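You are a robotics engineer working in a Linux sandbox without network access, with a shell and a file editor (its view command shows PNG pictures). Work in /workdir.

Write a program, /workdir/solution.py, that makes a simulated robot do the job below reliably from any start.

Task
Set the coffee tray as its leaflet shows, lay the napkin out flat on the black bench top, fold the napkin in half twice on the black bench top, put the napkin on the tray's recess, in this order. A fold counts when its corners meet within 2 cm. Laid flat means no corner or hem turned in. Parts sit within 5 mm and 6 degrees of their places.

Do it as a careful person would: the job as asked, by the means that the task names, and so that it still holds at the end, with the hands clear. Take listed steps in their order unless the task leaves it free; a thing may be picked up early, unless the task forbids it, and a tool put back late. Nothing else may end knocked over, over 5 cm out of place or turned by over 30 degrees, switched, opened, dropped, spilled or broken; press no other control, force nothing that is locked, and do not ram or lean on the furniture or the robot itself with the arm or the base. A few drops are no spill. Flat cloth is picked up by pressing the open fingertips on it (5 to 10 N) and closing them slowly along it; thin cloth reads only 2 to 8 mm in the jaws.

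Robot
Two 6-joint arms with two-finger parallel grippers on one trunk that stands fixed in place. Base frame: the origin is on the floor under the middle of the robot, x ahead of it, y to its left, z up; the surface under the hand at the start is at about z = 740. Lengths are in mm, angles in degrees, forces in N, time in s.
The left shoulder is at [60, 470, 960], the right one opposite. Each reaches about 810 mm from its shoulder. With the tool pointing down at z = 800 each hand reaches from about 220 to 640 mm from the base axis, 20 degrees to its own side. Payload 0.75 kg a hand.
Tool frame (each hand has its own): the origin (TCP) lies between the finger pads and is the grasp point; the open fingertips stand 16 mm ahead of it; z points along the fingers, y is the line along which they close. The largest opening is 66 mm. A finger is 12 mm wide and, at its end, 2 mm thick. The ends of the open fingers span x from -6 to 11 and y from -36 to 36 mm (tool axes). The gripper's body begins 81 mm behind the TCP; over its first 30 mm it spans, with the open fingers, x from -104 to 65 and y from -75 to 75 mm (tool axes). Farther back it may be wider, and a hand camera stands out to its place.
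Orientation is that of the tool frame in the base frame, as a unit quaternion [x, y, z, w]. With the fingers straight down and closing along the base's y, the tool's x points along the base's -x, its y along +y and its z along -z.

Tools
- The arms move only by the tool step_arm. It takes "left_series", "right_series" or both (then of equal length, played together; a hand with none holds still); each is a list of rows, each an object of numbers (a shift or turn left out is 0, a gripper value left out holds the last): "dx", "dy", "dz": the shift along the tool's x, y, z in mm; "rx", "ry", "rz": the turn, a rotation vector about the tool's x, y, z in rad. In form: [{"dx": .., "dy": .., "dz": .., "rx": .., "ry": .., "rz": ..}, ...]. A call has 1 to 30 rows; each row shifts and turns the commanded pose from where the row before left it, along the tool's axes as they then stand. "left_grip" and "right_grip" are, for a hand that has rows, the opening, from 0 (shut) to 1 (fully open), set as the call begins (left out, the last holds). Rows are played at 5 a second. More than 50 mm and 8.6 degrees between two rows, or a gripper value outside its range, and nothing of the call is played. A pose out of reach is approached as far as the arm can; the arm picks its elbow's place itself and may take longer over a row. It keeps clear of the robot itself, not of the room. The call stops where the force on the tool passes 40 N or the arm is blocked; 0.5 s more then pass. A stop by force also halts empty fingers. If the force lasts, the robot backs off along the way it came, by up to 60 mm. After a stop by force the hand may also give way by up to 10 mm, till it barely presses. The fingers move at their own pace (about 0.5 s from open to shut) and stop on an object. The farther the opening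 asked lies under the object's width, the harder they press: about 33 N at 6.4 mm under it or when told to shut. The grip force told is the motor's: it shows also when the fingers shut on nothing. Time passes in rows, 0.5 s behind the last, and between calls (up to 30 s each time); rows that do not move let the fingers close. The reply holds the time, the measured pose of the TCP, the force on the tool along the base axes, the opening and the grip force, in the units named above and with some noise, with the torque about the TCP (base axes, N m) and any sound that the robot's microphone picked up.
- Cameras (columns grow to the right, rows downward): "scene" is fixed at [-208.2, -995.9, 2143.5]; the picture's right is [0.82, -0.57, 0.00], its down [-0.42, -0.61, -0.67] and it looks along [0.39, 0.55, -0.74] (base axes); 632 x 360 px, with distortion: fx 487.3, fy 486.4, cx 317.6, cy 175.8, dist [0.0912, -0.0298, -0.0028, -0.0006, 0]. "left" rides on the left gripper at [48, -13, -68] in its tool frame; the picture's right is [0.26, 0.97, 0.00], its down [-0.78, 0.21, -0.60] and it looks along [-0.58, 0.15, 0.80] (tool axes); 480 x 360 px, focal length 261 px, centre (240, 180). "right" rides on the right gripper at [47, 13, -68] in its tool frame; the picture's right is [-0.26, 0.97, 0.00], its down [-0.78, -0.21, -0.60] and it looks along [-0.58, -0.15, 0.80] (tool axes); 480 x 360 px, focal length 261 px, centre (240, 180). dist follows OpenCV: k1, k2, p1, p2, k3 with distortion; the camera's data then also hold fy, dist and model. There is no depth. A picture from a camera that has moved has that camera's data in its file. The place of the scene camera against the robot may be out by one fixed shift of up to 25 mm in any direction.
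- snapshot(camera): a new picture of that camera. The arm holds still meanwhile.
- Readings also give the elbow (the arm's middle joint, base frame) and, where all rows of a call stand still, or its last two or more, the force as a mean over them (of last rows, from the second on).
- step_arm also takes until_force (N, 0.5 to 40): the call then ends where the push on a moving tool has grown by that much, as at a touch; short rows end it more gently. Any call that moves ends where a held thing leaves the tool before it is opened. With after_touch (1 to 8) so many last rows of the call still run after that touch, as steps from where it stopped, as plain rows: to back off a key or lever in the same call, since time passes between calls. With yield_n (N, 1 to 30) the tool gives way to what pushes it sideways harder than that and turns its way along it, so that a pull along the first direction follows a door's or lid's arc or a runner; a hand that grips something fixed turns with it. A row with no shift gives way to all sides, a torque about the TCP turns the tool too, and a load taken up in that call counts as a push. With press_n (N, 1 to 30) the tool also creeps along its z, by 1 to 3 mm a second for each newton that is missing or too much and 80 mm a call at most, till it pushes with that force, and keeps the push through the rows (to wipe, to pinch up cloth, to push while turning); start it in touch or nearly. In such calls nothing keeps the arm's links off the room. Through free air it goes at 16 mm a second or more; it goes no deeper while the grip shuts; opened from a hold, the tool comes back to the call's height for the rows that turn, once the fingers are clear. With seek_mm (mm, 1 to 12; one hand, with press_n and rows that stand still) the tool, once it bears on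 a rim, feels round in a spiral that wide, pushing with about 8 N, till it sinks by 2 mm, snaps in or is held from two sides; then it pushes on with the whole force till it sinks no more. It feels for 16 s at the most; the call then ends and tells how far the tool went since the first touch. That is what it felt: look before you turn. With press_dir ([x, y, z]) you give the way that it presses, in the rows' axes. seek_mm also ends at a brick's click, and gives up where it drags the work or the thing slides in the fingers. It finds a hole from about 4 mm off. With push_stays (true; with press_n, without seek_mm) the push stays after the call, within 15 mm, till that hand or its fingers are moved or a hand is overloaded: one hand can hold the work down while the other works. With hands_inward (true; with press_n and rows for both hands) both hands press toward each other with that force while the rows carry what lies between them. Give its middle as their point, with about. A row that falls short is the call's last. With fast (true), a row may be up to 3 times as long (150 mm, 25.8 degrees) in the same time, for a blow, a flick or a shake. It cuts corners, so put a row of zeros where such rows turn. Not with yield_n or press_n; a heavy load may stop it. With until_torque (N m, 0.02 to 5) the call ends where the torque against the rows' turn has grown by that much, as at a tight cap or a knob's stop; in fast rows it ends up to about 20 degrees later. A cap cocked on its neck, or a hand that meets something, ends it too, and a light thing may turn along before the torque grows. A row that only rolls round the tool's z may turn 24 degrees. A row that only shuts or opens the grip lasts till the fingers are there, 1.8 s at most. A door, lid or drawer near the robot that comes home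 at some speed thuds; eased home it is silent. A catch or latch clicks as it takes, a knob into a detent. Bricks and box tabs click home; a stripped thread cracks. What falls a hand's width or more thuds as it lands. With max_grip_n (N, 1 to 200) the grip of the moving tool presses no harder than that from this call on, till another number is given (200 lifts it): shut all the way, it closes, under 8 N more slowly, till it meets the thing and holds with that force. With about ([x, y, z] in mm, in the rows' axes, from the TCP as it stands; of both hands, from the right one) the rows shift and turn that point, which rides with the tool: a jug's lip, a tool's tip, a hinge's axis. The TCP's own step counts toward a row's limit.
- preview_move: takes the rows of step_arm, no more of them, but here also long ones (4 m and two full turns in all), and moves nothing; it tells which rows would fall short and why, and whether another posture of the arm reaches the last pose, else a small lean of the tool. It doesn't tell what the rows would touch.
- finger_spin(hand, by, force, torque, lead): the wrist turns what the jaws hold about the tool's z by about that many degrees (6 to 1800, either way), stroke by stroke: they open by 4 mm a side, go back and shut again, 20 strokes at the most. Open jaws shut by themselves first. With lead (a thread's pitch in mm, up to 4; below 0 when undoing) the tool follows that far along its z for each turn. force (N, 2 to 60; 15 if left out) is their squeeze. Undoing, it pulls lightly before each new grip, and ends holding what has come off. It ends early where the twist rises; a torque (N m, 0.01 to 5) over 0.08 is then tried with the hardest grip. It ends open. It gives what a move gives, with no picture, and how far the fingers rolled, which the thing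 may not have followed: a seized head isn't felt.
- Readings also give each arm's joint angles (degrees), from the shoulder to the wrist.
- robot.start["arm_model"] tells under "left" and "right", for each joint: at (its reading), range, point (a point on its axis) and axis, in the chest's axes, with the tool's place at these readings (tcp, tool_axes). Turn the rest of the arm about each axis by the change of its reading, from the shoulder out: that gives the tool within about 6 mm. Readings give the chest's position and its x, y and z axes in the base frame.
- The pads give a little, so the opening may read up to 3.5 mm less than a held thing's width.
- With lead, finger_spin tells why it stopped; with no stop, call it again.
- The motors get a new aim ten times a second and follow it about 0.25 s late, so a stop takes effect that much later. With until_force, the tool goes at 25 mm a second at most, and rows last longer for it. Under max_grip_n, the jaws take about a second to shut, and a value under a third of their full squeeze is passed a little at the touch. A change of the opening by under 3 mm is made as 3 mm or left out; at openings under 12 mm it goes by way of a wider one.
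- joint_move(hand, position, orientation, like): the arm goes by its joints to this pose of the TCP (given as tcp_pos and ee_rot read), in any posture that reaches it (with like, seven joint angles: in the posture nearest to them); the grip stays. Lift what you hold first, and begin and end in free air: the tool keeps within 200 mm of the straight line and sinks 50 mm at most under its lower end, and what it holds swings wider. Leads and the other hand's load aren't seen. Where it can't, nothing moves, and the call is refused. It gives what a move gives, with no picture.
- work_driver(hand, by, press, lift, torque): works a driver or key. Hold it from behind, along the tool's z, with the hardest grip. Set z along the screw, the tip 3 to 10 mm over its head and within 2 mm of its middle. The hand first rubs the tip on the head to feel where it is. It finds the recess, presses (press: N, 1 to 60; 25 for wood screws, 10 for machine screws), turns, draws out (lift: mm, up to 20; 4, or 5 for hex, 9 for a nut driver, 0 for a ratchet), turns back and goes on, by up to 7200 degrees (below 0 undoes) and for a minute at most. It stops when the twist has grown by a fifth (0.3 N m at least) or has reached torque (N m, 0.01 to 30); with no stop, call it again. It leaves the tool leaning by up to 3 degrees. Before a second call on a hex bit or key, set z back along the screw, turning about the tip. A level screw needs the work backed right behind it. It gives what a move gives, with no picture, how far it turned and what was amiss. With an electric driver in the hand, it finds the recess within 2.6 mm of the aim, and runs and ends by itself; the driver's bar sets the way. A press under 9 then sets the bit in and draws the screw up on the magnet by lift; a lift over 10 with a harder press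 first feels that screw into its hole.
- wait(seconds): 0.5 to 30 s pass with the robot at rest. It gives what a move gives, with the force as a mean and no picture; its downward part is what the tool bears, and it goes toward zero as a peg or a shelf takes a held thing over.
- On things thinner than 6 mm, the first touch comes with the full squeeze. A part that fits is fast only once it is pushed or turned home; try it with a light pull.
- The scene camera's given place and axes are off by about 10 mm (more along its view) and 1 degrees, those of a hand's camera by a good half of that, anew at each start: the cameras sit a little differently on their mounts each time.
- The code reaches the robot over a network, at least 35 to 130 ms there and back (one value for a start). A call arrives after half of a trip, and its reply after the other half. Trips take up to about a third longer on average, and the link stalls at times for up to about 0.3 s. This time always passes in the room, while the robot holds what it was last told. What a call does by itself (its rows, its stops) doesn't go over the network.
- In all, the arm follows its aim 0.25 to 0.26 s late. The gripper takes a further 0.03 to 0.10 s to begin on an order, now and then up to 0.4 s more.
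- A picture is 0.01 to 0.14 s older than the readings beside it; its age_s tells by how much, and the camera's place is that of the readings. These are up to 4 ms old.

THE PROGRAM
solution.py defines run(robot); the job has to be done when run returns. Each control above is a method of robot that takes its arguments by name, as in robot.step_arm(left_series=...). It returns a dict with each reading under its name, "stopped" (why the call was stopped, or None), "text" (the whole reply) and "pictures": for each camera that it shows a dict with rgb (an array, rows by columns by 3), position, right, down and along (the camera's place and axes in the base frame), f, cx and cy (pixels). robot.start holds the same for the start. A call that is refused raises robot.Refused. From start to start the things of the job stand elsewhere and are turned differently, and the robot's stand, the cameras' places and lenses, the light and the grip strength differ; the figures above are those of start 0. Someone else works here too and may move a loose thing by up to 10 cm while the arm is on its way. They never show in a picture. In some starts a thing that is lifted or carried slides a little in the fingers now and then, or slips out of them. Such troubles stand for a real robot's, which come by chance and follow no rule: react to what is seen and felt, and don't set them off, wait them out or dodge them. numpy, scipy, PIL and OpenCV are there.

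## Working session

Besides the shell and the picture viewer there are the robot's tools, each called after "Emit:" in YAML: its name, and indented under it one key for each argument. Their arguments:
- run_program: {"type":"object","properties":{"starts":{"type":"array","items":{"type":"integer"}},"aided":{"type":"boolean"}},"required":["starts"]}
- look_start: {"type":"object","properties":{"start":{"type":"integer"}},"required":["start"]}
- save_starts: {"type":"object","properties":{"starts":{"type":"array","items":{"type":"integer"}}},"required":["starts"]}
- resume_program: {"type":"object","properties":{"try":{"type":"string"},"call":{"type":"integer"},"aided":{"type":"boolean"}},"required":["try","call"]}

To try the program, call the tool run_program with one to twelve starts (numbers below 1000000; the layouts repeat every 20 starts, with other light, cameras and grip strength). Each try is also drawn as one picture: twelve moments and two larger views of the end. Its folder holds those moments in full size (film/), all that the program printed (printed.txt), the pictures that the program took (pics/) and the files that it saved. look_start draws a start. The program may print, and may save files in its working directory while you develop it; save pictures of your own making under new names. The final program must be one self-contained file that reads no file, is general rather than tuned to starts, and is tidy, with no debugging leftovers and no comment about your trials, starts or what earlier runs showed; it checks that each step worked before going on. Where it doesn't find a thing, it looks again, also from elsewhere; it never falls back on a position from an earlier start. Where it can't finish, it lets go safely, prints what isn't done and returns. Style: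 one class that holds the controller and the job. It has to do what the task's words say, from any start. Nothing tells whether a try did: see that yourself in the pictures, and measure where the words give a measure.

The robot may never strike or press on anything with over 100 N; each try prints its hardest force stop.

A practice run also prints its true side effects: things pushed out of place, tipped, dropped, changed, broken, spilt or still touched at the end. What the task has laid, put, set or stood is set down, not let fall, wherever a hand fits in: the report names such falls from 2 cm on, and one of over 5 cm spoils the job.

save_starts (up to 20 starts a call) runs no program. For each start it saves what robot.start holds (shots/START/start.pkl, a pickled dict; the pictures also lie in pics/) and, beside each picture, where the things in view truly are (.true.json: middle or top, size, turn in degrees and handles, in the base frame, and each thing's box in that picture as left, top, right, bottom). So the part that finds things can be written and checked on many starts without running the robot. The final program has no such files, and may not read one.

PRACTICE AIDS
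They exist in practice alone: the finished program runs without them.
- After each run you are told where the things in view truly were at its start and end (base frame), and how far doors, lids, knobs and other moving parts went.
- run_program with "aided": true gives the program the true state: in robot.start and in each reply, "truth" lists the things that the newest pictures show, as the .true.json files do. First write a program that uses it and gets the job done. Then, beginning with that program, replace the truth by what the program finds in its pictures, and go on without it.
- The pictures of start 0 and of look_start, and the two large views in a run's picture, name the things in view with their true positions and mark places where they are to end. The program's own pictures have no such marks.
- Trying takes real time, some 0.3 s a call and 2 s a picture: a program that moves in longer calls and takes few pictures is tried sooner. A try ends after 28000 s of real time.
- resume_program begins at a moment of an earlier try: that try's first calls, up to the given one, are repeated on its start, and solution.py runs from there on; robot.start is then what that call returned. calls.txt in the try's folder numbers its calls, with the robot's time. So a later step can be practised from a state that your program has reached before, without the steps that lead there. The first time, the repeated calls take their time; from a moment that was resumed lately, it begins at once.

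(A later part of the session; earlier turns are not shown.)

```bash
cd /workdir && cat src/65_spread.py
```

```text
    # ---------------------------------------------------------------- taking hold of the napkin

    @staticmethod
    def corner_flaw(corner):
        """How unlike a true, flat corner of the napkin a corner of its outline is."""
        return min(abs(corner.angle - 89) + 3 * corner.blunt + 0.4 * max(0, 90 - min(corner.runs)), 70)

    @staticmethod
    def hold_point(corner, deeper=0.0):
        """Where both fingers land on the cloth at a corner."""
        return corner.tip + (np.clip(28 / np.tan(np.radians(corner.angle / 2)), 28, 36) + deeper) * corner.inward

    def within_reach(self, hand, corner, askew=90.0):
        pose = self.pinch_pose(hand, self.hold_point(corner), bearing(corner.inward))
        return pose is not None and abs(wrap(pose[0] - bearing(corner.inward), 180)) <= askew

    def corner_near(self, outline, spot):
        return min(self.napkin_corners(outline), key=lambda c: length(c.tip - spot) + self.corner_flaw(c), default=None)

    def take_corner(self, hand, place):
        """Looks at a place from near by, and pinches the napkin at the corner that lies there."""
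        for attempt in range(3):
            outline = self.outline_near(hand, place, 270 + 30 * attempt)
            corners = [c for c in self.napkin_corners(outline) if length(c.tip - place) < 45] if outline else []
            corners = [c for c in corners if self.within_reach(hand, c)]
            if corners:
                corner = min(corners, key=lambda c: length(c.tip - place) + 0.3 * self.corner_flaw(c))
                place = corner.tip
                self.log("corner", hand, (corner.tip - self.on_bench(0, 0))[:2].round(), round(corner.angle), corner.runs, round(self.corner_flaw(corner))) #DEV
                if self.pinch(hand, self.hold_point(corner, 4.0 * attempt), bearing(corner.inward), 36 + 4 * attempt, 6 + attempt):
                    return True
                self.let_go(hand)
        return False

    def present(self, outline):
        """Shifts the napkin until the right hand can pinch its near right corner; gives the outline then, or None."""
        for _ in range(4):
            corner = self.corner_near(outline, self.on_bench(0, 20))
            if corner is None:
                return None
            nearest = self.to_tray(outline.points, self.bench)[:, 0].min() - BENCH_FREE[0, 0]
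            if nearest > -8 and self.within_reach("right", corner, 40):
                return outline
            shift = self.on_bench(15, 25) - corner.tip
            shift[0] = max(shift[0], 5 - nearest)
            self.log("present", shift.round()) #DEV
            if not self.shift_napkin(outline, shift):
                return None
            outline = self.survey_napkin()
        return None

    def take_two_corners(self, outline, toward):
        """Pinches the near right corner with the right hand, and with the left the corner that lies that way from it."""
        first = self.corner_near(outline, self.on_bench(0, 20))
        second = self.corner_near(outline, first.tip + NAPKIN * direction(toward))
        if not 150 < length(second.tip - first.tip) < NAPKIN + 25:
            return False
        self.use("right")
        return self.take_corner("right", first.tip) and self.take_corner("left", second.tip)

    def take_hem(self, outline):
        """Pinches a hem a little beside a corner with the left hand, so that the napkin will hang askew."""
        holds = [(200.0, outline.middle, -45.0)]
        for corner, k in itertools.product(self.napkin_corners(outline), (0, 1)):
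            beside = np.clip(corner.runs[k] - 15, 55, 130)
            inward = np.cross(UP, corner.sides[k]) * (1 - 2 * k)
            edge = outline.points[(corner.index + (1 - 2 * k) * int(beside)) % len(outline.points)]
            holds.append((self.corner_flaw(corner) + max(100 - beside, 0) * 0.7, edge + 15 * inward, bearing(inward)))
        holds = [hold for hold in sorted(holds, key=lambda hold: hold[0]) if self.pinch_pose("left", *hold[1:])]
        for cost, point, inward in holds[:3]:
            self.log("hem", round(cost), (point - self.on_bench(0, 0))[:2].round()); self.tell("from", point) #DEV
            if self.pinch("left", point, inward):
                return True
            self.let_go("left")
        return False

    def trail_out(self, spot, drop):
        """Lifts the napkin by the left hand and lays it out at length from `spot`, given how far it hangs down."""
        start, inward = self.tip("left"), self.heading["left"] - self.twist["left"]
        stroke = ((15, drop + 70), (0, drop + 30), (0, drop - 35), (65, drop - 45), (drop + 15, 25), (drop + 30, 15))
        rise = [(start + 70 * UP, inward), (at_height(0.5 * (start + self.on_bench(140, 160)), BENCH_Z + 420), 220)]
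        self.carry({"left": rise + [(spot + run * direction(40) + z * UP, 220) for run, z in stroke]}, rest=1)
        return self.holds_cloth("left")

    def find_tail(self):
        """The corner that trails farthest behind the left hand."""
        outline = self.outline_near("right", self.on_bench(90, 85), 330)
        if outline is None:
            return None
        head = at_height(self.tip("left"), BENCH_Z)
        end = outline.points[np.argmax(length(outline.points - head))]
        tails = [c for c in self.napkin_corners(outline) if length(c.tip - head) > length(end - head) - 35]
        return min(tails, key=lambda c: self.corner_flaw(c) - 0.5 * length(c.tip - head),
                   default=Record(tip=end, angle=120.0, inward=unit(head - end)))

    def take_tail(self):
        """Trails the napkin out until its lowest corner lies where the right hand can pinch it."""
        spot, drop, goal = self.on_bench(-5, 5), 345.0, self.on_bench(25, 30)
        for attempt in range(3):
            tail = self.trail_out(spot, drop) and self.find_tail()
            for _ in range(2):
                if not tail or self.within_reach("right", tail, 50) or (goal - tail.tip)[:2].max() < 0:
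                    break
                self.carry({"left": [(self.tip("left") + np.maximum(goal - tail.tip, 0) + 10 * direction(40), 220)]})
                tail = self.find_tail()
            if not tail:
                return False
            seen = length((self.tip("left") - tail.tip)[:2])
            self.log("tail", (tail.tip - self.on_bench(0, 0))[:2].round(), round(seen), round(tail.angle)); self.tell("tail", tail.tip) #DEV
            if not 270 < seen < 395:
                return False
            for deeper in (0.0, 8.0) if self.within_reach("right", tail, 50) else ():
                if self.pinch("right", self.hold_point(tail, deeper), bearing(tail.inward), 38 + deeper, 7):
                    return True
                self.let_go("right")
            self.park("right")
            spot, drop = spot + 0.6 * np.cross(direction(40), goal - tail.tip)[2] * direction(130), seen
        return False

    # ---------------------------------------------------------------- laying the napkin flat

    def hoist(self, spacing, stroke, splay):
        """Lifts the napkin with both hands and leads them abreast through a stroke of distances and heights.

        The cloth leaves each hand at the angle `splay` from the line between them, toward the far side.
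        """
        left, right = self.tip("left"), self.tip("right")
        marks = [(u, 55 + spacing / 2, z, 90.0) for u, z in stroke]
        first = np.r_[(0.5 * (left + right) - self.on_bench(0, 0))[:2], marks[0][2], 90 + wrap(bearing(left - right) - 90)]
        marks[:1] = np.linspace(first, marks[0], 2 + int(abs(first[3] - 90) / 25))
        self.carry({hand: [(self.on_bench(u, v, z) - side * spacing / 2 * direction(line), line + 90 - side * (90 + splay))
                           for u, v, z, line in marks] for hand, side in SIDE.items()}, rest=1)
        return all(map(self.holds_cloth, SIDE))

    def hem_spacing(self):
        """How far apart the hands may go with the corners that they hold."""
        return min(246.0, length(self.tip("left") - self.tip("right")) + 50)

    def lay_toward(self, spacing):
        """Lays the napkin down toward the robot, by the two corners that the hands hold."""
        self.log("LAY toward", round(spacing), self.gap) #DEV
        return self.hoist(spacing, ((300, 325), (375, 300), (375, 295), (375, 290), (325, 240), (85, 12), (50, 4)), 45.0)

    def lay_away(self):
        """Lays the napkin down away from the robot and lets go, so that its free hem comes to lie nearest."""
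        spacing = self.hem_spacing()
        self.log("LAY away", round(spacing), self.gap) #DEV
        if self.hoist(spacing, ((60, 325), (0, 305), (0, 300), (0, 295), (50, 240), (165, 125), (210, 85)), -35.0):
            self.let_go("right")
            self.carry({"left": [(self.on_bench(280, 55 + spacing, 6), 235)]})
            self.let_go("left")

    def open_out(self, outline):
        """From any state: hangs the napkin by a hem, takes its lowest corner, then the next one, and lays it away."""
        if not (self.take_hem(outline) and self.take_tail()
                and self.lay_toward(np.clip(length(self.tip("left") - self.tip("right")) - 15, 240, 290))):
            return
        self.let_go("left")
        held = at_height(self.tip("right"), BENCH_Z)
        corners = [c for c in self.napkin_corners(self.survey_napkin()) if 120 < length(c.tip - held) < 310 and self.corner_flaw(c) < 45]
        if corners and self.take_corner("left", min(corners, key=lambda c: bearing(c.tip - held)).tip):
            self.lay_away()

    def faults(self, outline):
        """For each corner from the near right one anticlockwise, and the hem after it: above 1 where it is not flat."""
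        tips, corners = self.frame_of(outline).tips, []
        hems = length(np.roll(tips, -1, 0) - tips)
        local = outline.points[:, None] - tips
        along = unit(np.roll(tips, -1, 0) - tips)
        inside, share = np.cross(along, local)[..., 2], np.sum(along * local, -1) / hems
        sags = np.where((inside < 70) & (share > 0.25) & (share < 0.75), inside, 0).max(0)
        for tip in tips:
            corner = self.corner_near(outline, tip)
            corners.append(max(abs(corner.angle - 89) / 14, corner.blunt / 6) if corner and length(corner.tip - tip) < 15 else 3.0)
        self.log("faults %.2f" % outline.share, np.round(corners, 1), hems.round(), sags.round(), length(tips[:2] - tips[2:]).round()) #DEV
        return np.array(corners), np.maximum((NAPKIN - hems) / 16, sags / 9)

    def smooth_out(self, outline):
        """Draws the napkin's corners outward one by one; gives its outline, and whether it lies flat."""
        drawn, best, idle = np.zeros(4), 0.0, 0
        while True:
            corners, hems = self.faults(outline)
            edges = self.to_tray(outline.points, self.bench)[:, :2].min(0) - BENCH_FREE[0]
            if max(*corners, *hems) < 1 and outline.share > 0.94 and edges.min() > -3:
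                return outline, True
            best, idle = (outline.share, 0) if outline.share > best + 0.01 else (best, idle + 1)
            if idle > (3 if best > 0.92 else 1):
                return outline, False
            frame = self.frame_of(outline)
            ends = self.to_tray(frame.tips + 20 * frame.outward, self.bench)[:, :2] - BENCH_FREE[0]
            cramped = (ends.min(1) < 2) | (ends[:, 1] > 375)
            short = (np.sqrt(2) * NAPKIN - length(frame.tips - np.roll(frame.tips, 2, 0))) / 15
            need = np.minimum(corners, 3) + 0.5 * (hems + np.roll(hems, 1)) + short
            k = int(np.argmax(need - 1.5 * drawn))
            k = next((j % 4 for j in (k, k + 2, k + 1, k + 3) if not cramped[j % 4]), k)
            drawn[k] += 1
            self.log("DRAG", k, need.round(1), cramped * 1) #DEV
            self.drag(frame.tips[k] - 18 * frame.outward[k], 26 * frame.outward[k], 30.0)
            outline = self.survey_napkin()

    def lay_flat(self):
        """Works the napkin until it lies flat, and gives its outline.

        Corners that have hung free lie clean, so the napkin is laid away from the robot and back by turns.
        """
        lays, fresh = 0, True
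        for attempt in range(24):
            self.put_down()
            outline = self.survey_napkin()
            self.mark("c%d" % self.robot.n, lays=lays, fresh=fresh) #DEV
            if outline.share > (0.9 if fresh else 0.8):
                outline, flat = self.smooth_out(outline)
                if flat:
                    return outline
            ready = outline.share > 0.55 and lays < 5 and self.present(outline)
            if not ready:
                self.open_out(self.survey_napkin() if outline.share > 0.55 else outline)
                lays, fresh = 0, True
                continue
            lays += 1
            flaws = [self.corner_flaw(self.corner_near(ready, tip)) for tip in self.frame_of(ready).tips]
            self.log("flaws", np.round(flaws), lays, fresh) #DEV
            if fresh and max(flaws[0], flaws[3]) < 50:
                if self.take_two_corners(ready, 90) and self.lay_toward(self.hem_spacing()):
                    self.ease_off(SIDE)
                fresh = False
            elif self.take_two_corners(ready, 90 if flaws[3] < flaws[1] + 20 else 0):
                self.lay_away()
                fresh = True
            else:
                lays += 1
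        raise self.Trouble("the napkin could not be laid flat")
```

```bash
cd /workdir && cat src/70_fold.py src/80_dev.py exp/common.py
```

```text
    # ---------------------------------------------------------------- folding

    @staticmethod
    def fit_line(along, off, spread=2.5):
        """Offset and slope of the nearly level line that the most of these points lie on, and their number."""
        best = 0, 0.0, 0.0
        for slope in np.arange(-0.3, 0.301, 0.02) if len(off) else ():
            rest = np.sort(off - slope * along)
            counts = np.searchsorted(rest, rest + 2 * spread) - np.arange(len(rest))
            best = max(best, (counts.max(), rest[counts.argmax()] + spread, slope))
        count, offset, slope = best
        if count > 10:
            close = np.abs(off - offset - slope * along) <= spread + 0.01
            slope, offset = np.polyfit(along[close], off[close], 1)
        return offset, slope, count

    def lower_hem(self, middle, line):
        """Middle and bearing of the hem that lies on the bench under the held half, improved from a guess."""
        frame, edges = np.stack([direction(line - 90), direction(line)], 1), [np.zeros((0, 4))]
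        for hand, side in SIDE.items():
            outline = self.napkin_outline([self.napkin_view(self.snap(hand))], reach_over=20.0)
            self.draw("laid" + hand[0], outline) #DEV
            if outline:
                normals = np.cross(unit(np.roll(outline.points, -5, 0) - np.roll(outline.points, 5, 0)), UP)
                edge = np.hstack([(outline.points - middle) @ frame, normals @ frame])
                edges.append(edge[outline.sighted & (side * edge[:, 1] < 50)])
        far, left, facing_far, facing_left = np.vstack(edges).T
        hem = (facing_far < -0.9) & (np.abs(far) < 55) & (np.abs(left) < 180)
        offset, slope, count = self.fit_line(left[hem], far[hem])
        if count < 60:
            return middle, line
        depth, shifts = far - offset - slope * left, []
        for side in (1, -1):
            edge = (side * facing_left > 0.85) & (depth > 4) & (depth < 60) & (np.abs(side * left - NAPKIN / 2) < 50)
            place, _, count = self.fit_line(depth[edge], left[edge])
            shifts += [place - side * (NAPKIN / 2 - 1)] * (int(count) > 20)
        shift = np.mean(shifts or [0.0])
        self.log("hem", round(offset), round(slope, 2), np.round(shifts)) #DEV
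        return middle + frame @ [offset + slope * shift, shift], line - np.degrees(np.arctan(slope))

    def fold_once(self, spacing=250.0):
        """Folds the napkin, held by its near corners, by laying down its lower half and turning back over it."""
        v = 55 + spacing / 2
        if not self.hoist(spacing, ((50, 200), (0, 305), (0, 300), (0, 295), (50, 240)), 45.0):
            return False
        middle, line = self.on_bench(35, v), 90.0

        def lead_hem(stroke, splays, **options):
            self.carry({hand: [(middle + back * direction(line - 90) - side * spacing / 2 * direction(line) + z * UP,
                                line - 90 + splay) for back, z in stroke]
                        for (hand, side), splay in zip(SIDE.items(), splays)}, rest=2, **options)

        for stroke, splays in (([(130, 125)], (-50, 65)), ([(105, 95), (75, 70)], (-60, 50))):
            lead_hem(stroke, splays)
            self.tell("view", self.on_bench(0, 0)) #DEV
            middle, line = self.lower_hem(middle, line)
            self.log("corners", [(middle + k * 146 * direction(line) - self.on_bench(0, 0)).round().tolist() for k in (-1, 1)]) #DEV
        self.mark("view") #DEV
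        lead_hem([(60, 58), (45, 45), (32, 20), (27, 7)], (-45, 45), step=14.0)
        self.tell("down", self.on_bench(0, 0)) #DEV
        held = all(map(self.holds_cloth, SIDE))
        self.ease_off(SIDE)
        return held

    def folded_to(self, outline, size):
        """Whether an outline is a clean rectangle of this size."""
        frame = self.frame_of(outline)
        missing = length(frame.corners - frame.tips)
        self.log("SHAPE", frame.size.round(), missing.round(), "fill %.3f" % (outline.share * NAPKIN ** 2 / frame.size.prod()), "turn", round(bearing(frame.axes[0])), "true", self.corner_gaps()) #DEV
        return bool(np.all(np.abs(frame.size - size) < 14) and missing.max() < 22)

    def fold_again(self, outline):
        """Folds the strip in half: lifted by its middle line, its halves hang side by side and are laid down together."""
        frame = self.frame_of(outline)
        point, way = frame.middle - 10 * frame.axes[0], bearing(frame.axes[0])
        if not self.pinch("left", point, way, 44, 10):
            return False
        stroke = ((330, 190), (250, 124), (80, 15), (50, 8))
        self.carry({"left": [(point + 120 * UP, way), (point + 190 * UP, way), (self.on_bench(120, *stroke[0]), 0)]}, rest=2)
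        self.carry({"left": [(self.on_bench(120, v, z), 0) for v, z in stroke[1:]]}, rest=2)
        held = self.holds_cloth("left")
        self.let_go("left")
        return held

    def fold_twice(self, outline):
        """Folds the flat napkin twice; gives its outline then, or None where a fold has gone amiss."""
        outline = self.present(outline)
        if not (outline and self.take_two_corners(outline, 90) and self.fold_once()):
            return None
        self.put_down()
        self.mark("f1_%d" % self.robot.n) #DEV
        outline = self.folded_outline("left", self.on_bench(110, 180), 350)
        if not (self.folded_to(outline, (NAPKIN / 2, NAPKIN)) and self.fold_again(outline)):
            return None
        self.mark("f2_%d" % self.robot.n) #DEV
        outline = self.folded_outline("left", self.on_bench(125, 120), 270)
        return outline if self.folded_to(outline, NAPKIN / 2) else None

    # ---------------------------------------------------------------- the napkin's way to the tray

    def lift_to_recess(self, hand, outline):
        """Takes the folded napkin by the crease that faces the tray, and draws it over the rim into the recess."""
        frame = self.frame_of(outline)
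        back, crease, left = frame.axes[1], bearing(frame.axes[0]), direction(90 + self.estimate[TRAY_POSE][2])
        point = frame.middle - (frame.size[1] / 2 - 20) * back
        goal = self.on_tray([RECESS_U, -36.0, RECESS_Z])
        if not self.pinch(hand, point, crease, 40, 10):
            self.let_go(hand)
            return
        way = bearing(left) - 90
        self.carry({hand: [(point + 30 * UP - 10 * back, crease), (point + 50 * UP - 35 * back, crease),
                           (goal + 70 * left + 42 * UP, way)]}, rest=1)
        self.carry({hand: [(goal + 15 * left + 20 * UP, way), (goal + 10 * UP, way)]}, step=14, rest=2)
        self.let_go(hand)

    def put_in_recess(self, outline):
        """Brings the folded napkin to the middle of the recess; tells whether it lies there, still folded."""
        middle = self.on_tray([RECESS_U, 0.0, RECESS_Z])
        hand = "left" if length((middle - self.shoulder("left"))[:2]) < 670 else "right"
        for attempt in range(5):
            self.use(hand)
            off = self.to_tray(outline.middle)[:2] - [RECESS_U, 0.0]
            self.log("OFF", off.round()) #DEV
            if length(off) < 14 + 2 * attempt:
                return True
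            if off[1] > TRAY_HALF[1] - 30:
                self.lift_to_recess(hand, outline)
            else:
                self.shift_napkin(outline, at_height(middle - outline.middle, 0), hand, RECESS_Z)
            outline = self.folded_outline(hand, middle, 280)
            if not self.folded_to(outline, NAPKIN / 2):
                return False
        return False

    def do_napkin(self):
        """Lays the napkin flat, folds it and puts it on the tray, beginning anew where a step goes amiss."""
        for attempt in range(5):
            self.done = [step for step in self.done if step in PARTS]
            outline = self.lay_flat()
            self.done.append("flat")
            self.mark("flat%d" % self.robot.n) #DEV
            outline = self.fold_twice(outline)
            if outline:
                self.done.append("folded")
                if self.put_in_recess(outline):
                    self.done.append("placed")
                    return
        raise self.Trouble("the napkin's folds did not come out")
    def log(self, *a): #DEV
        print("%6.1f #%d" % (self.reply.get("time_s", 0), getattr(self.robot, "n", 0)), *a, file=open("log.txt", "a")) #DEV
    def peek(self, tag, camera="scene"): #DEV
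        r = self.robot.snapshot(camera=camera) #DEV
        cv2.imwrite("peek_%03d_%s.png" % (self.robot.n, tag), np.asarray(r["pictures"][camera]["rgb"])[..., ::-1]) #DEV
        for t in r.get("truth") or []: #DEV
            if t["name"] == "napkin": self.log("TRUTH", tag, np.array(t["own_corners"]).astype(int).tolist(), t["lies_open"], t["top_z"]) #DEV
    def mark(self, tag, **extra): #DEV
        save(self, self.robot, tag, **extra) #DEV
    def draw(self, tag, outline, corners=(), marks=()): #DEV
        im, grid = self.picture #DEV
        im = np.where(im[..., 1:2] > 0, self.mosaic[..., ::-1] * 1.3, 0).clip(0, 255).astype(np.uint8).copy() #DEV
        px = lambda p: tuple(int(round(v)) for v in (self.to_tray(p) - self.to_tray(grid[0, 0]))[1::-1]) #DEV
        for p, s in zip(outline.points[::3], outline.sighted[::3]) if outline else (): cv2.circle(im, px(p), 0, (0, 255, 0) if s else (255, 0, 255)) #DEV
        for k in corners: #DEV
            cv2.line(im, px(k.tip), px(k.tip + 22 * k.inward), (255, 255, 0)) #DEV
            cv2.putText(im, "%d %d/%d" % (k.angle, *k.runs), px(k.tip), 0, 0.45, (255, 255, 255)) #DEV
        for p in marks: cv2.circle(im, px(p), 3, (255, 0, 0), -1) #DEV
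        cv2.imwrite("map_%03d_%s.png" % (self.robot.n, tag), im) #DEV
    def truth(self, name="napkin"): #DEV
        return next((t for t in self.reply.get("truth") or [] if name in t["name"]), None) #DEV
    def tell(self, tag, origin=(0, 0, 0)): #DEV
        t = self.truth() #DEV
        if t: self.log("TRUTH", tag, (np.array(t["own_corners"]) - origin).astype(int).tolist(), t["lies_open"], t["top_z"]) #DEV
    def true_part(self, name): #DEV
        LONG = dict(glass='small water glass', dish='brass candle dish', pumpkin='mini pumpkin', pot='red sugar pot', jug='little cream jug', saucer='little saucer', cup='green coffee cup', lid='wooden sugar lid', candle='night light candle') #DEV
        t, tray = self.truth(LONG[name]), self.truth("oak coffee tray") #DEV
        if tray: self.true_tray = tray #DEV
        if not t or not hasattr(self, "true_tray"): return None #DEV
        yaw = t["yaw"] + {"jug": 180, "pumpkin": 90}.get(name, 0) #DEV
        c = np.array([*t["centre"][:2], t["foot_top_z"][0]]) - (8.5 * direction(yaw) if name == "cup" else 0) #DEV
        ty = wrap(self.true_tray["yaw"], 90) #DEV
        return self.on_tray(self.to_tray(c, [*self.true_tray["centre"][:2], ty])), yaw - ty + self.estimate[36], t["tilt"] #DEV
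    def miss_of(self, part): #DEV
        t = self.true_part(part.name) #DEV
        return t and "%s y%s t%d" % ((t[0] - part.foot).round(1), "" if part.yaw is None else round(wrap(t[1] - part.yaw, PARTS[part.name].period)), t[2]) #DEV
    def check_parts(self): #DEV
        for n, p in self.parts.items(): #DEV
            t = self.true_part(n) #DEV
            if t and (length(t[0] - p.foot) > 4.5 or t[2] > 3): self.log("!! OFF", n, self.miss_of(p)) #DEV
    def corner_gaps(self): #DEV
        t = self.truth() #DEV
        if t: C = np.array(t["own_corners"]); return sorted(round(length(a - b)) for a, b in itertools.combinations(C, 2)) #DEV
class X:
    def __init__(s,J,robot): s.J=J; s.robot=robot; s.ty=round((J.estimate[35]+72)/100)*100-72
    def W(s,p):
        "truth -> calibrated world"
        return s.J.on_tray(np.array(p,float)-[460,s.ty,0])
    def C(s):
        C=s.W(s.J.truth()['own_corners']); C[:,2]=740; return C
    def look(s,tag):
        J=s.J; o=J.survey_napkin(); K=J.napkin_corners(o); J.draw(tag,o,K); J.tell(tag); J.log('area',round(o.area/290**2,3)); return o
    def spread(s,a,way,roll=0,force=4,h='left'):
        J=s.J; d=direction(way); hd,R=J.pinch_pose(h,a+30*d,way+90 if abs(wrap(way+90-bearing(a-J.shoulder(h))))<90 else way-90); J.heading[h]=hd
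        R=spin(roll*np.cross(d,UP))@R
        J.touch_down(h,a,R,4,force); t0=J.tip(h); f0=J.reply[h+'_ft_force']
        J.slide(h,30*d,force,gap=66,rest=2); J.log('spread',hd,t0-a,f0,J.tip(h)-a-30*d,J.reply[h+'_ft_force'])
        J.line_to(h,J.pose(h)[0]+[0,0,50]); J.tell('spread')
    def iron(s,a,way,run,z=3,h='left',gap=0):
        J=s.J; d=direction(way); hd,R=J.pinch_pose(h,a+run*d,way+90 if abs(wrap(way+90-bearing(a-J.shoulder(h))))<90 else way-90); J.heading[h]=hd
        J.hover(h,a,R,gap,z); t0=J.tip(h); J.slide(h,run*d); J.log('iron',hd,t0-a,J.tip(h)-a-run*d,J.reply[h+'_ft_force'])
        J.line_to(h,J.pose(h)[0]+[0,0,50]); J.tell('iron')
    def fold(s,holds,way,landing,trail,half=145,pitch=30,gap=40,press=7):
        J=s.J
        for h,p in holds.items():
            ok=J.pinch(h,p,way if abs(wrap(way-bearing(p-J.shoulder(h))))<90 else way+180,gap,press)
        tips={h:J.tip(h) for h in holds}; R0={h:J.pose(h)[1] for h in holds}; m=at_height(np.mean(list(tips.values()),0),740); t=direction(trail)
        P=lambda c,z,pi:{h:(at_height(c+tips[h]-m,740+z),spin(pi*np.cross(t,UP))@R0[h]) for h in holds}
        st=[P(m,half+20,0),P(landing+t*(half+45),half+10,0)]
        J.lead({h:[w[h] for w in st] for h in holds},15); J.tell('hang'); J.peek('hang'); J.log(J.gap)
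        st=[P(landing+t*(half+10),half-25,pitch/3),P(landing+t*30,10,pitch),P(landing,5,pitch)]
        J.lead({h:[w[h] for w in st] for h in holds},15,rest=2); J.tell('laid')
        for h in holds:
            J.set_gap(h,14); p,R=J.pose(h); J.line_to(h,p-30*R[:,2]+5*UP,step=10); J.line_to(h,p-40*R[:,2]+70*UP)
        J.park('right')
    def anchor(s,h,p,force=10,gap=0):
        J=s.J; hd,R=J.pinch_pose(h,p,bearing(p-J.shoulder(h))); J.heading[h]=hd; J.touch_down(h,p,R,gap,force)
    def wipe(s,a,b,force=4,gap=44,h='left',auto=False,turn_=0):
        J=s.J; way=bearing(b-a)+turn_; way=way if abs(wrap(way-bearing(a-J.shoulder(h))))<90 else way-180
        P=[J.pinch_pose(h,p,way) for p in (a,b)]; hd,R=max([p for p in P if p],key=lambda p:p[1][2,2]); J.heading[h]=hd
        J.touch_down(h,a,R,gap,force); 
        if auto:
            J.slide(h,at_height(b-a,0),0,step=14,press_n=force,press_dir=(-R[2]).tolist()); J.command[h]=J.reading[h]; J.adrift.add(h)
        else: J.slide(h,at_height(b-a,0),force,step=14)
        J.log('wipe',round(hd),J.tip(h)-b,J.reply[h+'_ft_force'],'anchor',J.tip('right'))
        J.line_to(h,J.pose(h)[0]+[0,0,50]); J.tell('wipe')
    def pair(s,pts,sp,v=175,**k):
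        J=s.J
        return J.carry({h:[(J.on_bench(u,v-side*sp/2,z),45.0*side) for u,z in pts] for h,side in SIDE.items()},**k)
    def shake(s,vec,pattern,n):
        J=s.J; kw={}
        for h in SIDE:
            R=J.command[h][1]; d=R.T@np.array(vec,float)
            kw[h+'_series']=[dict(dx=float(d[0]*p),dy=float(d[1]*p),dz=float(d[2]*p)) for p in pattern*n]
        t=J.reply['time_s']; J.note(s.robot.step_arm(fast=True,**kw)); J.log('shake',round(J.reply['time_s']-t,1),J.reply['stopped'],J.gap,[k for k in J.reply if 'reach' in k])
    def lay(s,tag,sp=222):
        s.pair([(200,330),(355,292)],sp); s.pair([(290,255),(45,4),(25,4)],sp); s.J.tell(tag); s.J.peek(tag,'left')
    def plough(s,a,way,run,pull=25,z=3,gap=66,turn_=0,force=4,h='left'):
        "skim from a along way, then press and drag on"
        J=s.J; d=direction(way); w=way+turn_; w=w if abs(wrap(w-bearing(a-J.shoulder(h))))<90 else w+180
        P=[J.pinch_pose(h,p,w) for p in (a,a+(run+pull)*d)]; hd,R=max([p for p in P if p],key=lambda p:p[1][2,2]); J.heading[h]=hd
        J.hover(h,a,R,gap,z); t0=J.tip(h)-a
        if run: J.line_to(h,a+run*d+z*UP-R@TIP,R,step=10,rest=1)
        t1=J.tip(h)-a-run*d
        if pull: J.bear_down(h,force,742); J.slide(h,pull*d,force,rest=1)
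        J.log('plough',round(hd),t0.round(),t1.round(),(J.tip(h)-a-(run+pull)*d).round(),J.truth()['lies_open'],J.truth()['top_z'])
        J.line_to(h,J.pose(h)[0]+[0,0,45])
    def axes_at(s,h,p,heading,least=20,pitch=0):
        J=s.J
        for t in range(least,80,2):
            R=turn('y',-pitch)@tool_axes(heading,t)
            if J.reaches(h,p-R@TIP,R,3): return R
        return None
    def grab(s,h,p,heading,least=20,gap=36,press=6):
        J=s.J; R=s.axes_at(h,p,heading,least); J.heading[h]=heading
        J.touch_down(h,p,R,gap,press); t=J.tip(h)-p
        J.set_gap(h,0,max_grip_n=7); J.set_gap(h,0,max_grip_n=200); J.log('grab',h,round(np.degrees(np.arccos(-R[2,2]))),t.round(1),J.gap[h]); return J.holds_cloth(h)
    def go(s,pts,sp,v=175,least=20,step=20,**k):
        "pts: (u,z[,pitch]); hands keep headings +-90"
        J=s.J; W={h:[] for h in SIDE}
        for u,z,*pi in pts:
            for h,side in SIDE.items():
                p=J.on_bench(u,v-side*sp/2,z)
                c=[(abs(q-(pi or [0])[0])+np.degrees(np.arccos(-R[2,2])),q,R) for q in range(-30,70,5) for R in [s.axes_at(h,p,90*side,least,q)] if R is not None]
                W[h].append((p,min(c,key=lambda c:c[0]+abs(c[1]-(pi or [0])[0])*.2)[2]))
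        return J.lead(W,step,**k)
    def ungrab(s,gap=40,force=3):
        J=s.J
        for h in SIDE:
            if force: J.bear_down(h,force,742)
            J.set_gap(h,gap)
        for h in SIDE:
            p,R=J.pose(h); J.line_to(h,p+25*UP,step=8); J.line_to(h,p+50*UP-30*R[:,2])
    def hem_grab(s,inside,side_in=12,gap=36):
        J=s.J; C=s.C(); o=np.argsort(C[:,0])[:2]; a,b=C[o[np.argsort(C[o,1])]]; d=unit(b-a); n=np.cross(d,UP)
        s.grab('right',a+side_in*d+inside*n,bearing(d),gap=gap); s.grab('left',b-side_in*d+inside*n,bearing(-d),gap=gap)
        s.sp=length(J.tip('left')-J.tip('right')); J.tell('held'); return s.sp
    def tc(s): return s.W(s.J.truth()['own_corners'])
    def uv(s,tag):
        J=s.J; o=J.on_bench(0,0); t=J.truth(); J.log(tag,(s.tc()-o).round().astype(int).tolist(),t['lies_open'],t['top_z']-740,'tips',[(J.tip(h)-o).round().astype(int).tolist() for h in('right','left')],[J.gap[h] for h in('right','left')])
    def lean_axes(s,h,p,heading):
        J=s.J; pos,R=J.leaning(h,p,heading); return pos+R@TIP,R
    def path(s,pts,heads,step=20,**k):
        "pts: list of {hand: point}"
        return s.J.lead({h:[s.lean_axes(h,p[h],heads[h]) for p in pts] for h in pts[0]},step,**k)
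    def two(s,u,z,sp,v=175): return {h:s.J.on_bench(u,v-side*sp/2,z) for h,side in SIDE.items()}
    def mid_grab(s,off=0,side_in=16,gap=36,least=0):
        J=s.J; C=s.C(); o=np.argsort(C[:,1]); a,b=C[o[:2]].mean(0),C[o[2:]].mean(0); d=unit(b-a); n=np.cross(d,UP)
        s.grab('left',b-side_in*d+off*n,bearing(-d),least,gap); s.uv('l')
        C=s.C(); a=C[o[:2]].mean(0); s.grab('right',a+side_in*d+off*n,bearing(d),least,gap); s.uv('held')
        return length(J.tip('left')-J.tip('right'))
    def miss(s,tag):
        C=s.tc(); o=np.argsort(C[:,1]); s.J.log(tag,'MISS',[(C[a]-C[b]).round().tolist() for a,b in((0,3),(1,2))])
    def off(s,gap=14):
        J=s.J
        for h in SIDE:
            if J.gap[h]<12:
                J.set_gap(h,gap); p,A=J.pose(h); J.line_to(h,p-30*A[:,2]+5*UP,step=10); J.line_to(h,p-40*A[:,2]+60*UP)
def begin(robot):
    "calibrated job with virtual parts"
    import os
    robot=Rec(robot)
    if os.environ.get('DRY'):
        J,_=restore(CoffeeTrayJob,robot,*os.environ['DRY'].split())
    else:
        J=CoffeeTrayJob(robot); J.locate_tray()
        for h in SIDE: J.calibrate_arm(h); J.park(h)
        J.done=list(PARTS); J.parts={n:J.place_of(n) for n in PARTS}; J.mark('cal')
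    return J,X(J,robot)
def variant():
    import os
    L=open('/workdir/dev/queue.txt').read().split('\n')
    if not os.environ.get('DRY'): open('/workdir/dev/queue.txt','w').write('\n'.join(L[1:]))
    return L[0].split()
def spread4(x,tag):
    C=x.tc(); x.uv(tag); x.J.log(tag,'SPREAD',round(max(length(a-b) for a in C for b in C)))
```

```bash
cd /workdir && cat src/20_camera.py src/40_room.py && cat exp/g3.py exp/g1.py && cat dev/f.sh dev/go.sh dev/build.py
```

```text
    # ---------------------------------------------------------------- pictures

    @staticmethod
    def given_pose(picture):
        axes = np.stack([picture["right"], picture["down"], picture["along"]], 1)
        return np.array(picture["position"], float), Rotation.from_matrix(axes).as_matrix()

    def make_view(self, camera, picture):
        eye, axes = self.given_pose(picture)
        rgb = cv2.GaussianBlur(np.asarray(picture["rgb"], np.float32), (0, 0), 0.7)
        view = Record(camera=camera, rgb=rgb, eye=eye, axes=axes, dist=picture.get("dist"),
                      focal=np.array([picture["f"], picture.get("fy", picture["f"])]),
                      centre=np.array([picture["cx"], picture["cy"]]) - 0.5,
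                      free=np.ones(rgb.shape[:2], np.float32))
        if camera in SIDE:
            tool = axes @ self.mount[camera][1].T
            view.q, view.gap = self.inverse(camera, eye - tool @ self.mount[camera][0], tool), self.gap[camera]
            self.place_view(view)
        return view

    def snap(self, camera):
        return self.make_view(camera, self.robot.snapshot(camera=camera)["pictures"][camera])

    def camera_pose(self, hand, q, errors):
        position, axes = self.true_pose(hand, q, errors)
        eye, eye_axes = self.camera_on_tool(hand, errors)
        return position + axes @ eye, axes @ eye_axes

    def place_view(self, view):
        """Brings a hand camera's pose, and the mask of what its fingers leave free, up to the calibration."""
        view.tool = self.true_pose(view.camera, view.q)
        view.eye, view.axes = self.camera_pose(view.camera, view.q, self.estimate[ERRORS[view.camera]])
        view.free = np.ones(view.rgb.shape[:2], np.float32)
        for piece in self.finger_pieces(view.gap):
            self.blank(view, view.free, view.tool[0] + piece @ view.tool[1].T)

    @staticmethod
    def project(view, points, pose=None):
        """Pixels of points; those behind the camera land far outside the picture."""
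        eye, axes = pose or (view.eye, view.axes)
        local = (points - eye) @ axes
        xy = local[..., :2] / np.maximum(local[..., 2:], 1e-3)
        if view.dist is not None:
            k1, k2, p1, p2, k3 = view.dist
            x, y = xy[..., 0], xy[..., 1]
            r2 = np.minimum(x * x + y * y, 1.0)
            radial = 1 + r2 * (k1 + r2 * (k2 + r2 * k3))
            xy = np.stack([x * radial + 2 * p1 * x * y + p2 * (r2 + 2 * x * x),
                           y * radial + 2 * p2 * x * y + p1 * (r2 + 2 * y * y)], -1)
        return xy * view.focal + view.centre

    def blank(self, view, mask, points, grow=3):
        """Clears the convex outline of these points in a mask."""
        points = points[(points - view.eye) @ view.axes[:, 2] > 4]
        if len(points) > 2:
            hull = cv2.convexHull(np.clip(self.project(view, points), -5000, 5000).round().astype(np.int32))
            cv2.fillConvexPoly(mask, hull, 0)
            if grow:
                cv2.polylines(mask, [hull], True, 0, 2 * grow)

    def from_above(self, view, image, grid, outside=0.0):
        """An image resampled at a grid of points in the room."""
        return sample(image, self.project(view, grid), outside)

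    @staticmethod
    def level_grid(low, high, z, pitch):
        """Points of a level rectangle; the first index runs along x, the second along y."""
        x, y = np.meshgrid(np.arange(low[0], high[0], pitch), np.arange(low[1], high[1], pitch), indexing="ij")
        return np.stack([x, y, np.full(x.shape, z)], -1)

    def across(self, view, points, tangents, outward, pose):
        """Pixels of points on an edge, and the edge's outward normals in the picture."""
        pixels = self.project(view, points, pose)
        along = unit(self.project(view, points + 0.1 * tangents, pose) - pixels)
        normals = along[:, ::-1] * [-1, 1]
        side = np.sum((self.project(view, points + 0.1 * outward, pose) - pixels) * normals, 1)
        return pixels, normals * np.where(side < 0, -1, 1)[:, None]

    @staticmethod
    def profiles(image, free, pixels, normals, reach):
        """Slopes of an image per pixel along lines across an edge, the offsets, and where they are seen."""
        offsets = np.arange(-np.ceil(reach) - 1, np.ceil(reach) + 1.1, 0.5)
        lines = pixels[:, None] + offsets[:, None] * normals[:, None]
        return np.gradient(sample(image, lines), 0.5, axis=1), offsets, sample(free, lines) > 0.99

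    @staticmethod
    def peaks(response, offsets, seen, least):
        """Offset of the strongest response on each line, and whether it is a clear one."""
        response = np.where(ndimage.minimum_filter1d(seen, 3, axis=1, mode="constant"), response, -np.inf)
        best = np.clip(response.argmax(1), 1, len(offsets) - 2)
        a, b, c = (np.maximum(response[np.arange(len(best)), best + k], -1e3) for k in (-1, 0, 1))
        found = (b > least) & (a > -1e3) & (c > -1e3) & seen[:, len(offsets) // 2]
        return offsets[best] + 0.5 * np.clip(0.5 * (a - c) / np.minimum(a - 2 * b + c, -1e-6), -0.5, 0.5), found

    def aim(self, hand, target, distance, axes):
        """Tool position at which the hand's camera looks at a target from this distance."""
        eye, eye_axes = self.camera_on_tool(hand)
        return target - axes @ (eye + distance * eye_axes[:, 2])

    def look_down(self, hand, target, distance, heading=None, least_tilt=-24):
        """Takes a picture of a place from as steeply above it as the arm allows, with a heading near the given one."""
        outward = bearing(target - self.shoulder(hand))
        aside = 0.0 if heading is None else wrap(heading - outward)
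        for share, tilt in itertools.product((1.0, 0.7, 0.4, 0.0), range(least_tilt, 45, 4)):
            axes = tool_axes(outward + share * aside, tilt)
            position = self.aim(hand, target, distance, axes)
            position[2] = max(position[2], BENCH_Z + 125)
            if self.reaches(hand, position, axes, 5) and min(self.clearance(position, axes, OPENING),
                                                             self.room_beside(hand, position, axes)) > 25:
                self.swing_to(hand, position, axes, gap=OPENING, rest=3)
                self.heading[hand] = outward + share * aside
                return self.snap(hand)
        return self.look_down(hand, target + 0.1 * at_height([400.0, 0.0] - target[:2], 0), distance + 15, heading, least_tilt)

    # ---------------------------------------------------------------- keeping clear

    @staticmethod
    def skin(corners, pitch):
        """Points on the faces of a six-sided piece, given by its corners in the order of `box_corners`."""
        cube = corners.reshape(2, 2, 2, 3)
        counts = [int(length(np.diff(cube, axis=k)).max() / pitch) + 2 for k in range(3)]
        shares = np.stack(np.meshgrid(*[np.linspace(0, 1, n) for n in counts], indexing="ij"), -1).reshape(-1, 3)
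        shares = shares[np.any((shares == 0) | (shares == 1), 1)]
        a, b, c = (np.stack([1 - share, share], 1) for share in shares.T)
        return np.einsum("ni,nj,nk,ijkl->nl", a, b, c, cube)

    def gripper_skin(self, gap):
        """Points on the gripper's surface in the tool frame: those of the fingers, and those of the body."""
        key = round(gap)
        if key not in self.skins:
            self.skins[key] = (np.vstack([self.skin(piece, 7.0) for piece in self.finger_pieces(key)]),
                               np.vstack([self.skin(box_corners(*box), 14.0) for box in BODY_BOXES]))
        return self.skins[key]

    def room_around(self, points, spared=(), tray=True):
        """Least distance of these points from the fixtures, the tray and all parts but the spared ones."""
        if not self.estimate[TRAY_POSE].any():
            return np.inf
        u, v, z = self.to_tray(points, self.bench).T
        room = min((WALL_U - u).min(), np.maximum(v - CLUTTER_V, z - CLUTTER_Z).min(),
                   *(np.maximum(0.89 * (foot - u) + 0.45 * (z - BENCH_Z), side * (end - v)).min() for foot, end, side in LEAFLETS))
        if tray:
            local = self.to_tray(points)
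            rim = np.where(local[:, 0] > PLATE_U + 3, PLATE_Z, RIM_Z)
            room = min(room, np.maximum((np.abs(local[:, :2]) - TRAY_HALF).max(1), z - rim).min())
        for name, part in self.parts.items():
            if name not in spared:
                room = min(room, self.distance_to(self.posts(part), points))
        return room

    def clearance(self, position, axes, gap, spared=(), over_tray=False):
        """Room around the gripper; its fingers may come near the spared parts, the bench and, if so told, the tray."""
        fingers, body = (position + points @ axes.T for points in self.gripper_skin(gap))
        return min(self.room_around(fingers, spared, not over_tray), self.room_around(body), body[:, 2].min() - BENCH_Z)

    def room_beside(self, hand, position, axes):
        """Distance of a gripper at this pose from the other gripper, its wrist included."""
        other = OTHER[hand]
        there, there_axes = self.pose(other)
        if length(position - 120 * axes[:, 2] - there + 120 * there_axes[:, 2]) > 380:
            return np.inf
        points = (position + np.vstack(self.gripper_skin(OPENING)) @ axes.T - there) @ there_axes
        boxes = [(piece.min(0), piece.max(0)) for piece in self.finger_pieces(self.gap[other])] + list(BODY_BOXES)
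        return min(length(np.maximum(np.maximum(low - points, points - high), 0)).min() for low, high in boxes)

    @staticmethod
    def posts(part):
        """Upright cylinders that hold a part, each as x, y, radius and top."""
        spec = PARTS[part.name]
        posts = [[*part.foot[:2], spec.radius, part.foot[2] + spec.height]]
        if spec.lug and part.yaw is None:
            posts[0][2] = sum(spec.lug)
        elif spec.lug:
            posts.append([*(part.foot + spec.lug[0] * direction(part.yaw))[:2], spec.lug[1], posts[0][3]])
        return np.array(posts)

    @staticmethod
    def distance_to(posts, points):
        return min(np.maximum(np.hypot(points[:, 0] - x, points[:, 1] - y) - radius, points[:, 2] - top).min()
                   for x, y, radius, top in posts)

    def part_hull(self, part):
        """Points around a part."""
        ring = direction(np.arange(0, 360, 30))
        return np.vstack([[x, y, z] + 1.04 * radius * ring for x, y, radius, top in self.posts(part)
                          for z in (part.foot[2], top)])
exec(open('/workdir/exp/common.py').read())
def run(robot):
    V=variant(); robot=Rec(robot); J,e=restore(CoffeeTrayJob,robot,V[0],V[1],int(V[2])); J.log('VARIANT',V[3:]); x=X(J,robot)
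    d,force,gap,pre,hz=map(float,V[3:8])
    F=J.frame_of(J.folded_outline('left',J.on_bench(110,180),350)); way=bearing(F.axes[0]); h='left'
    def close():
        J.set_gap(h,0,max_grip_n=7); J.set_gap(h,0,max_grip_n=200)
    if pre:
        J.pinch(h,F.middle+60*F.axes[0],way,pre,7); x.uv('pre'); J.line_to(h,J.pose(h)[0]+8*UP,rest=1); J.set_gap(h,30); J.line_to(h,J.pose(h)[0]+40*UP); x.uv('pre')
    p=F.middle+d*F.axes[0]
    hd,R=J.pinch_pose(h,p,way); J.heading[h]=hd; J.twist[h]=wrap(hd-way); J.touch_down(h,p,R,gap,force); close(); x.uv('mid')
    J.look_down('right',p,330,None,20); J.peek('m','right'); J.park('right')
    stroke = ((330, hz), (250, hz*.65), (80, 15), (50, 8))
    J.carry({h: [(p + 120 * UP, way), (p + hz * UP, way), (J.on_bench(120, *stroke[0]), 0)]}, rest=2); x.uv('hang'); J.look_down('right',J.on_bench(120,330,100),330,None,30); J.peek('h','right'); J.park('right')
    J.carry({h: [(J.on_bench(120, v, z), 0) for v, z in stroke[1:]]}, rest=2)
    J.let_go(h); J.folded_to(J.folded_outline('left',J.on_bench(125,120),270),148); x.uv('end')
exec(open('/workdir/exp/common.py').read())
def run(robot):
    V=variant(); robot=Rec(robot); J,e=restore(CoffeeTrayJob,robot,V[0],V[1],int(V[2])); J.log('VARIANT',V)
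    J.parts={n:J.place_of(n) for n in PARTS}
    J.put_down(); o,flat=J.smooth_out(J.survey_napkin()); J.log('FLAT',flat); J.mark('flat')
    o=J.fold_twice(o)
    if o: J.log('RESULT',J.put_in_recess(o))
#!/bin/bash
# f.sh pattern RUN... : terse lines
p=$1; shift
for r in "$@"; do for d in /workdir/runs/${r}_*; do echo "== $(basename $d)"; grep -hE "$p" $d/log.txt | grep -v CHECKPOINT | sed -E 's/^ *[0-9.]+ //;s/, /,/g;s/np.float64//g;s/np.int64//g;s/([1-9][0-9]*\.[0-9])[0-9]*/\1/g;s/(\b0\.[0-9][0-9])[0-9]*/\1/g;s/\.0\b//g;s/tips \[\[[-0-9]+,-3[0-9]+,2[0-9]+\],/L[/' | cut -c1-${W:-150}; done; done
#!/bin/bash
# go.sh exp/X.py : build and dry-run on a flat napkin
cd /workdir; python3 dev/build.py $1; DRY="048_start7 flat" timeout 500 python3 dev/dry.py 048_start7 158 2>&1 | tail -${2:-4}
"""build.py [experiment.py] : concatenates src into solution.py; with an experiment, appends it and records calls; 'final' strips #DEV lines"""
import sys,glob
src=''.join(open(f).read() for f in sorted(glob.glob('/workdir/src/*.py')))
arg=sys.argv[1] if len(sys.argv)>1 else None
open('/workdir/dev/job.py','w').write(src)
if arg=='final':
    open('/workdir/solution.py','w').write(''.join(l for l in src.splitlines(True) if '#DEV' not in l))
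elif arg:
    pre="\nimport sys, time, pickle; sys.path.insert(0,'/workdir/dev')\nfrom lib import Rec, save, restore\nnp.set_printoptions(precision=2,suppress=True,linewidth=200)\n"
    open('/workdir/solution.py','w').write(src+pre+open(arg).read())
# undefined names / methods
import ast,builtins,re
code=open('/workdir/solution.py').read()
if "common.py" in code: code+='\n'+open('/workdir/exp/common.py').read()
tree=ast.parse(code); known=set(dir(builtins))
for n in ast.walk(tree):
    if isinstance(n,(ast.FunctionDef,ast.ClassDef)): known.add(n.name)
    elif isinstance(n,ast.alias): known.add((n.asname or n.name).split('.')[0])
glob_=set(known)|{n.id for st in tree.body if not isinstance(st,(ast.FunctionDef,ast.ClassDef)) for n in ast.walk(st) if isinstance(n,ast.Name)}
def check(fn):
    loc={n.id for n in ast.walk(fn) if isinstance(n,ast.Name) and isinstance(n.ctx,ast.Store)}|{n.arg for n in ast.walk(fn) if isinstance(n,ast.arg)}|{n.name for n in ast.walk(fn) if isinstance(n,ast.ExceptHandler)}
    for n in ast.walk(fn):
        if isinstance(n,ast.Name) and n.id not in loc|glob_: print('UNDEFINED',n.id,'in',fn.name)
for st in tree.body:
    if isinstance(st,ast.FunctionDef): check(st)
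    if isinstance(st,ast.ClassDef):
        for f in st.body:
            if isinstance(f,ast.FunctionDef): check(f)
attrs={n.attr for n in ast.walk(tree) if isinstance(n,ast.Attribute) and isinstance(n.ctx,ast.Store)}|known
for n in ast.walk(tree):
    if isinstance(n,ast.Attribute) and isinstance(n.value,ast.Name) and n.value.id in('self','J') and n.attr not in attrs and not n.attr.startswith('__'): print('NO ATTRIBUTE',n.attr,n.lineno)
```

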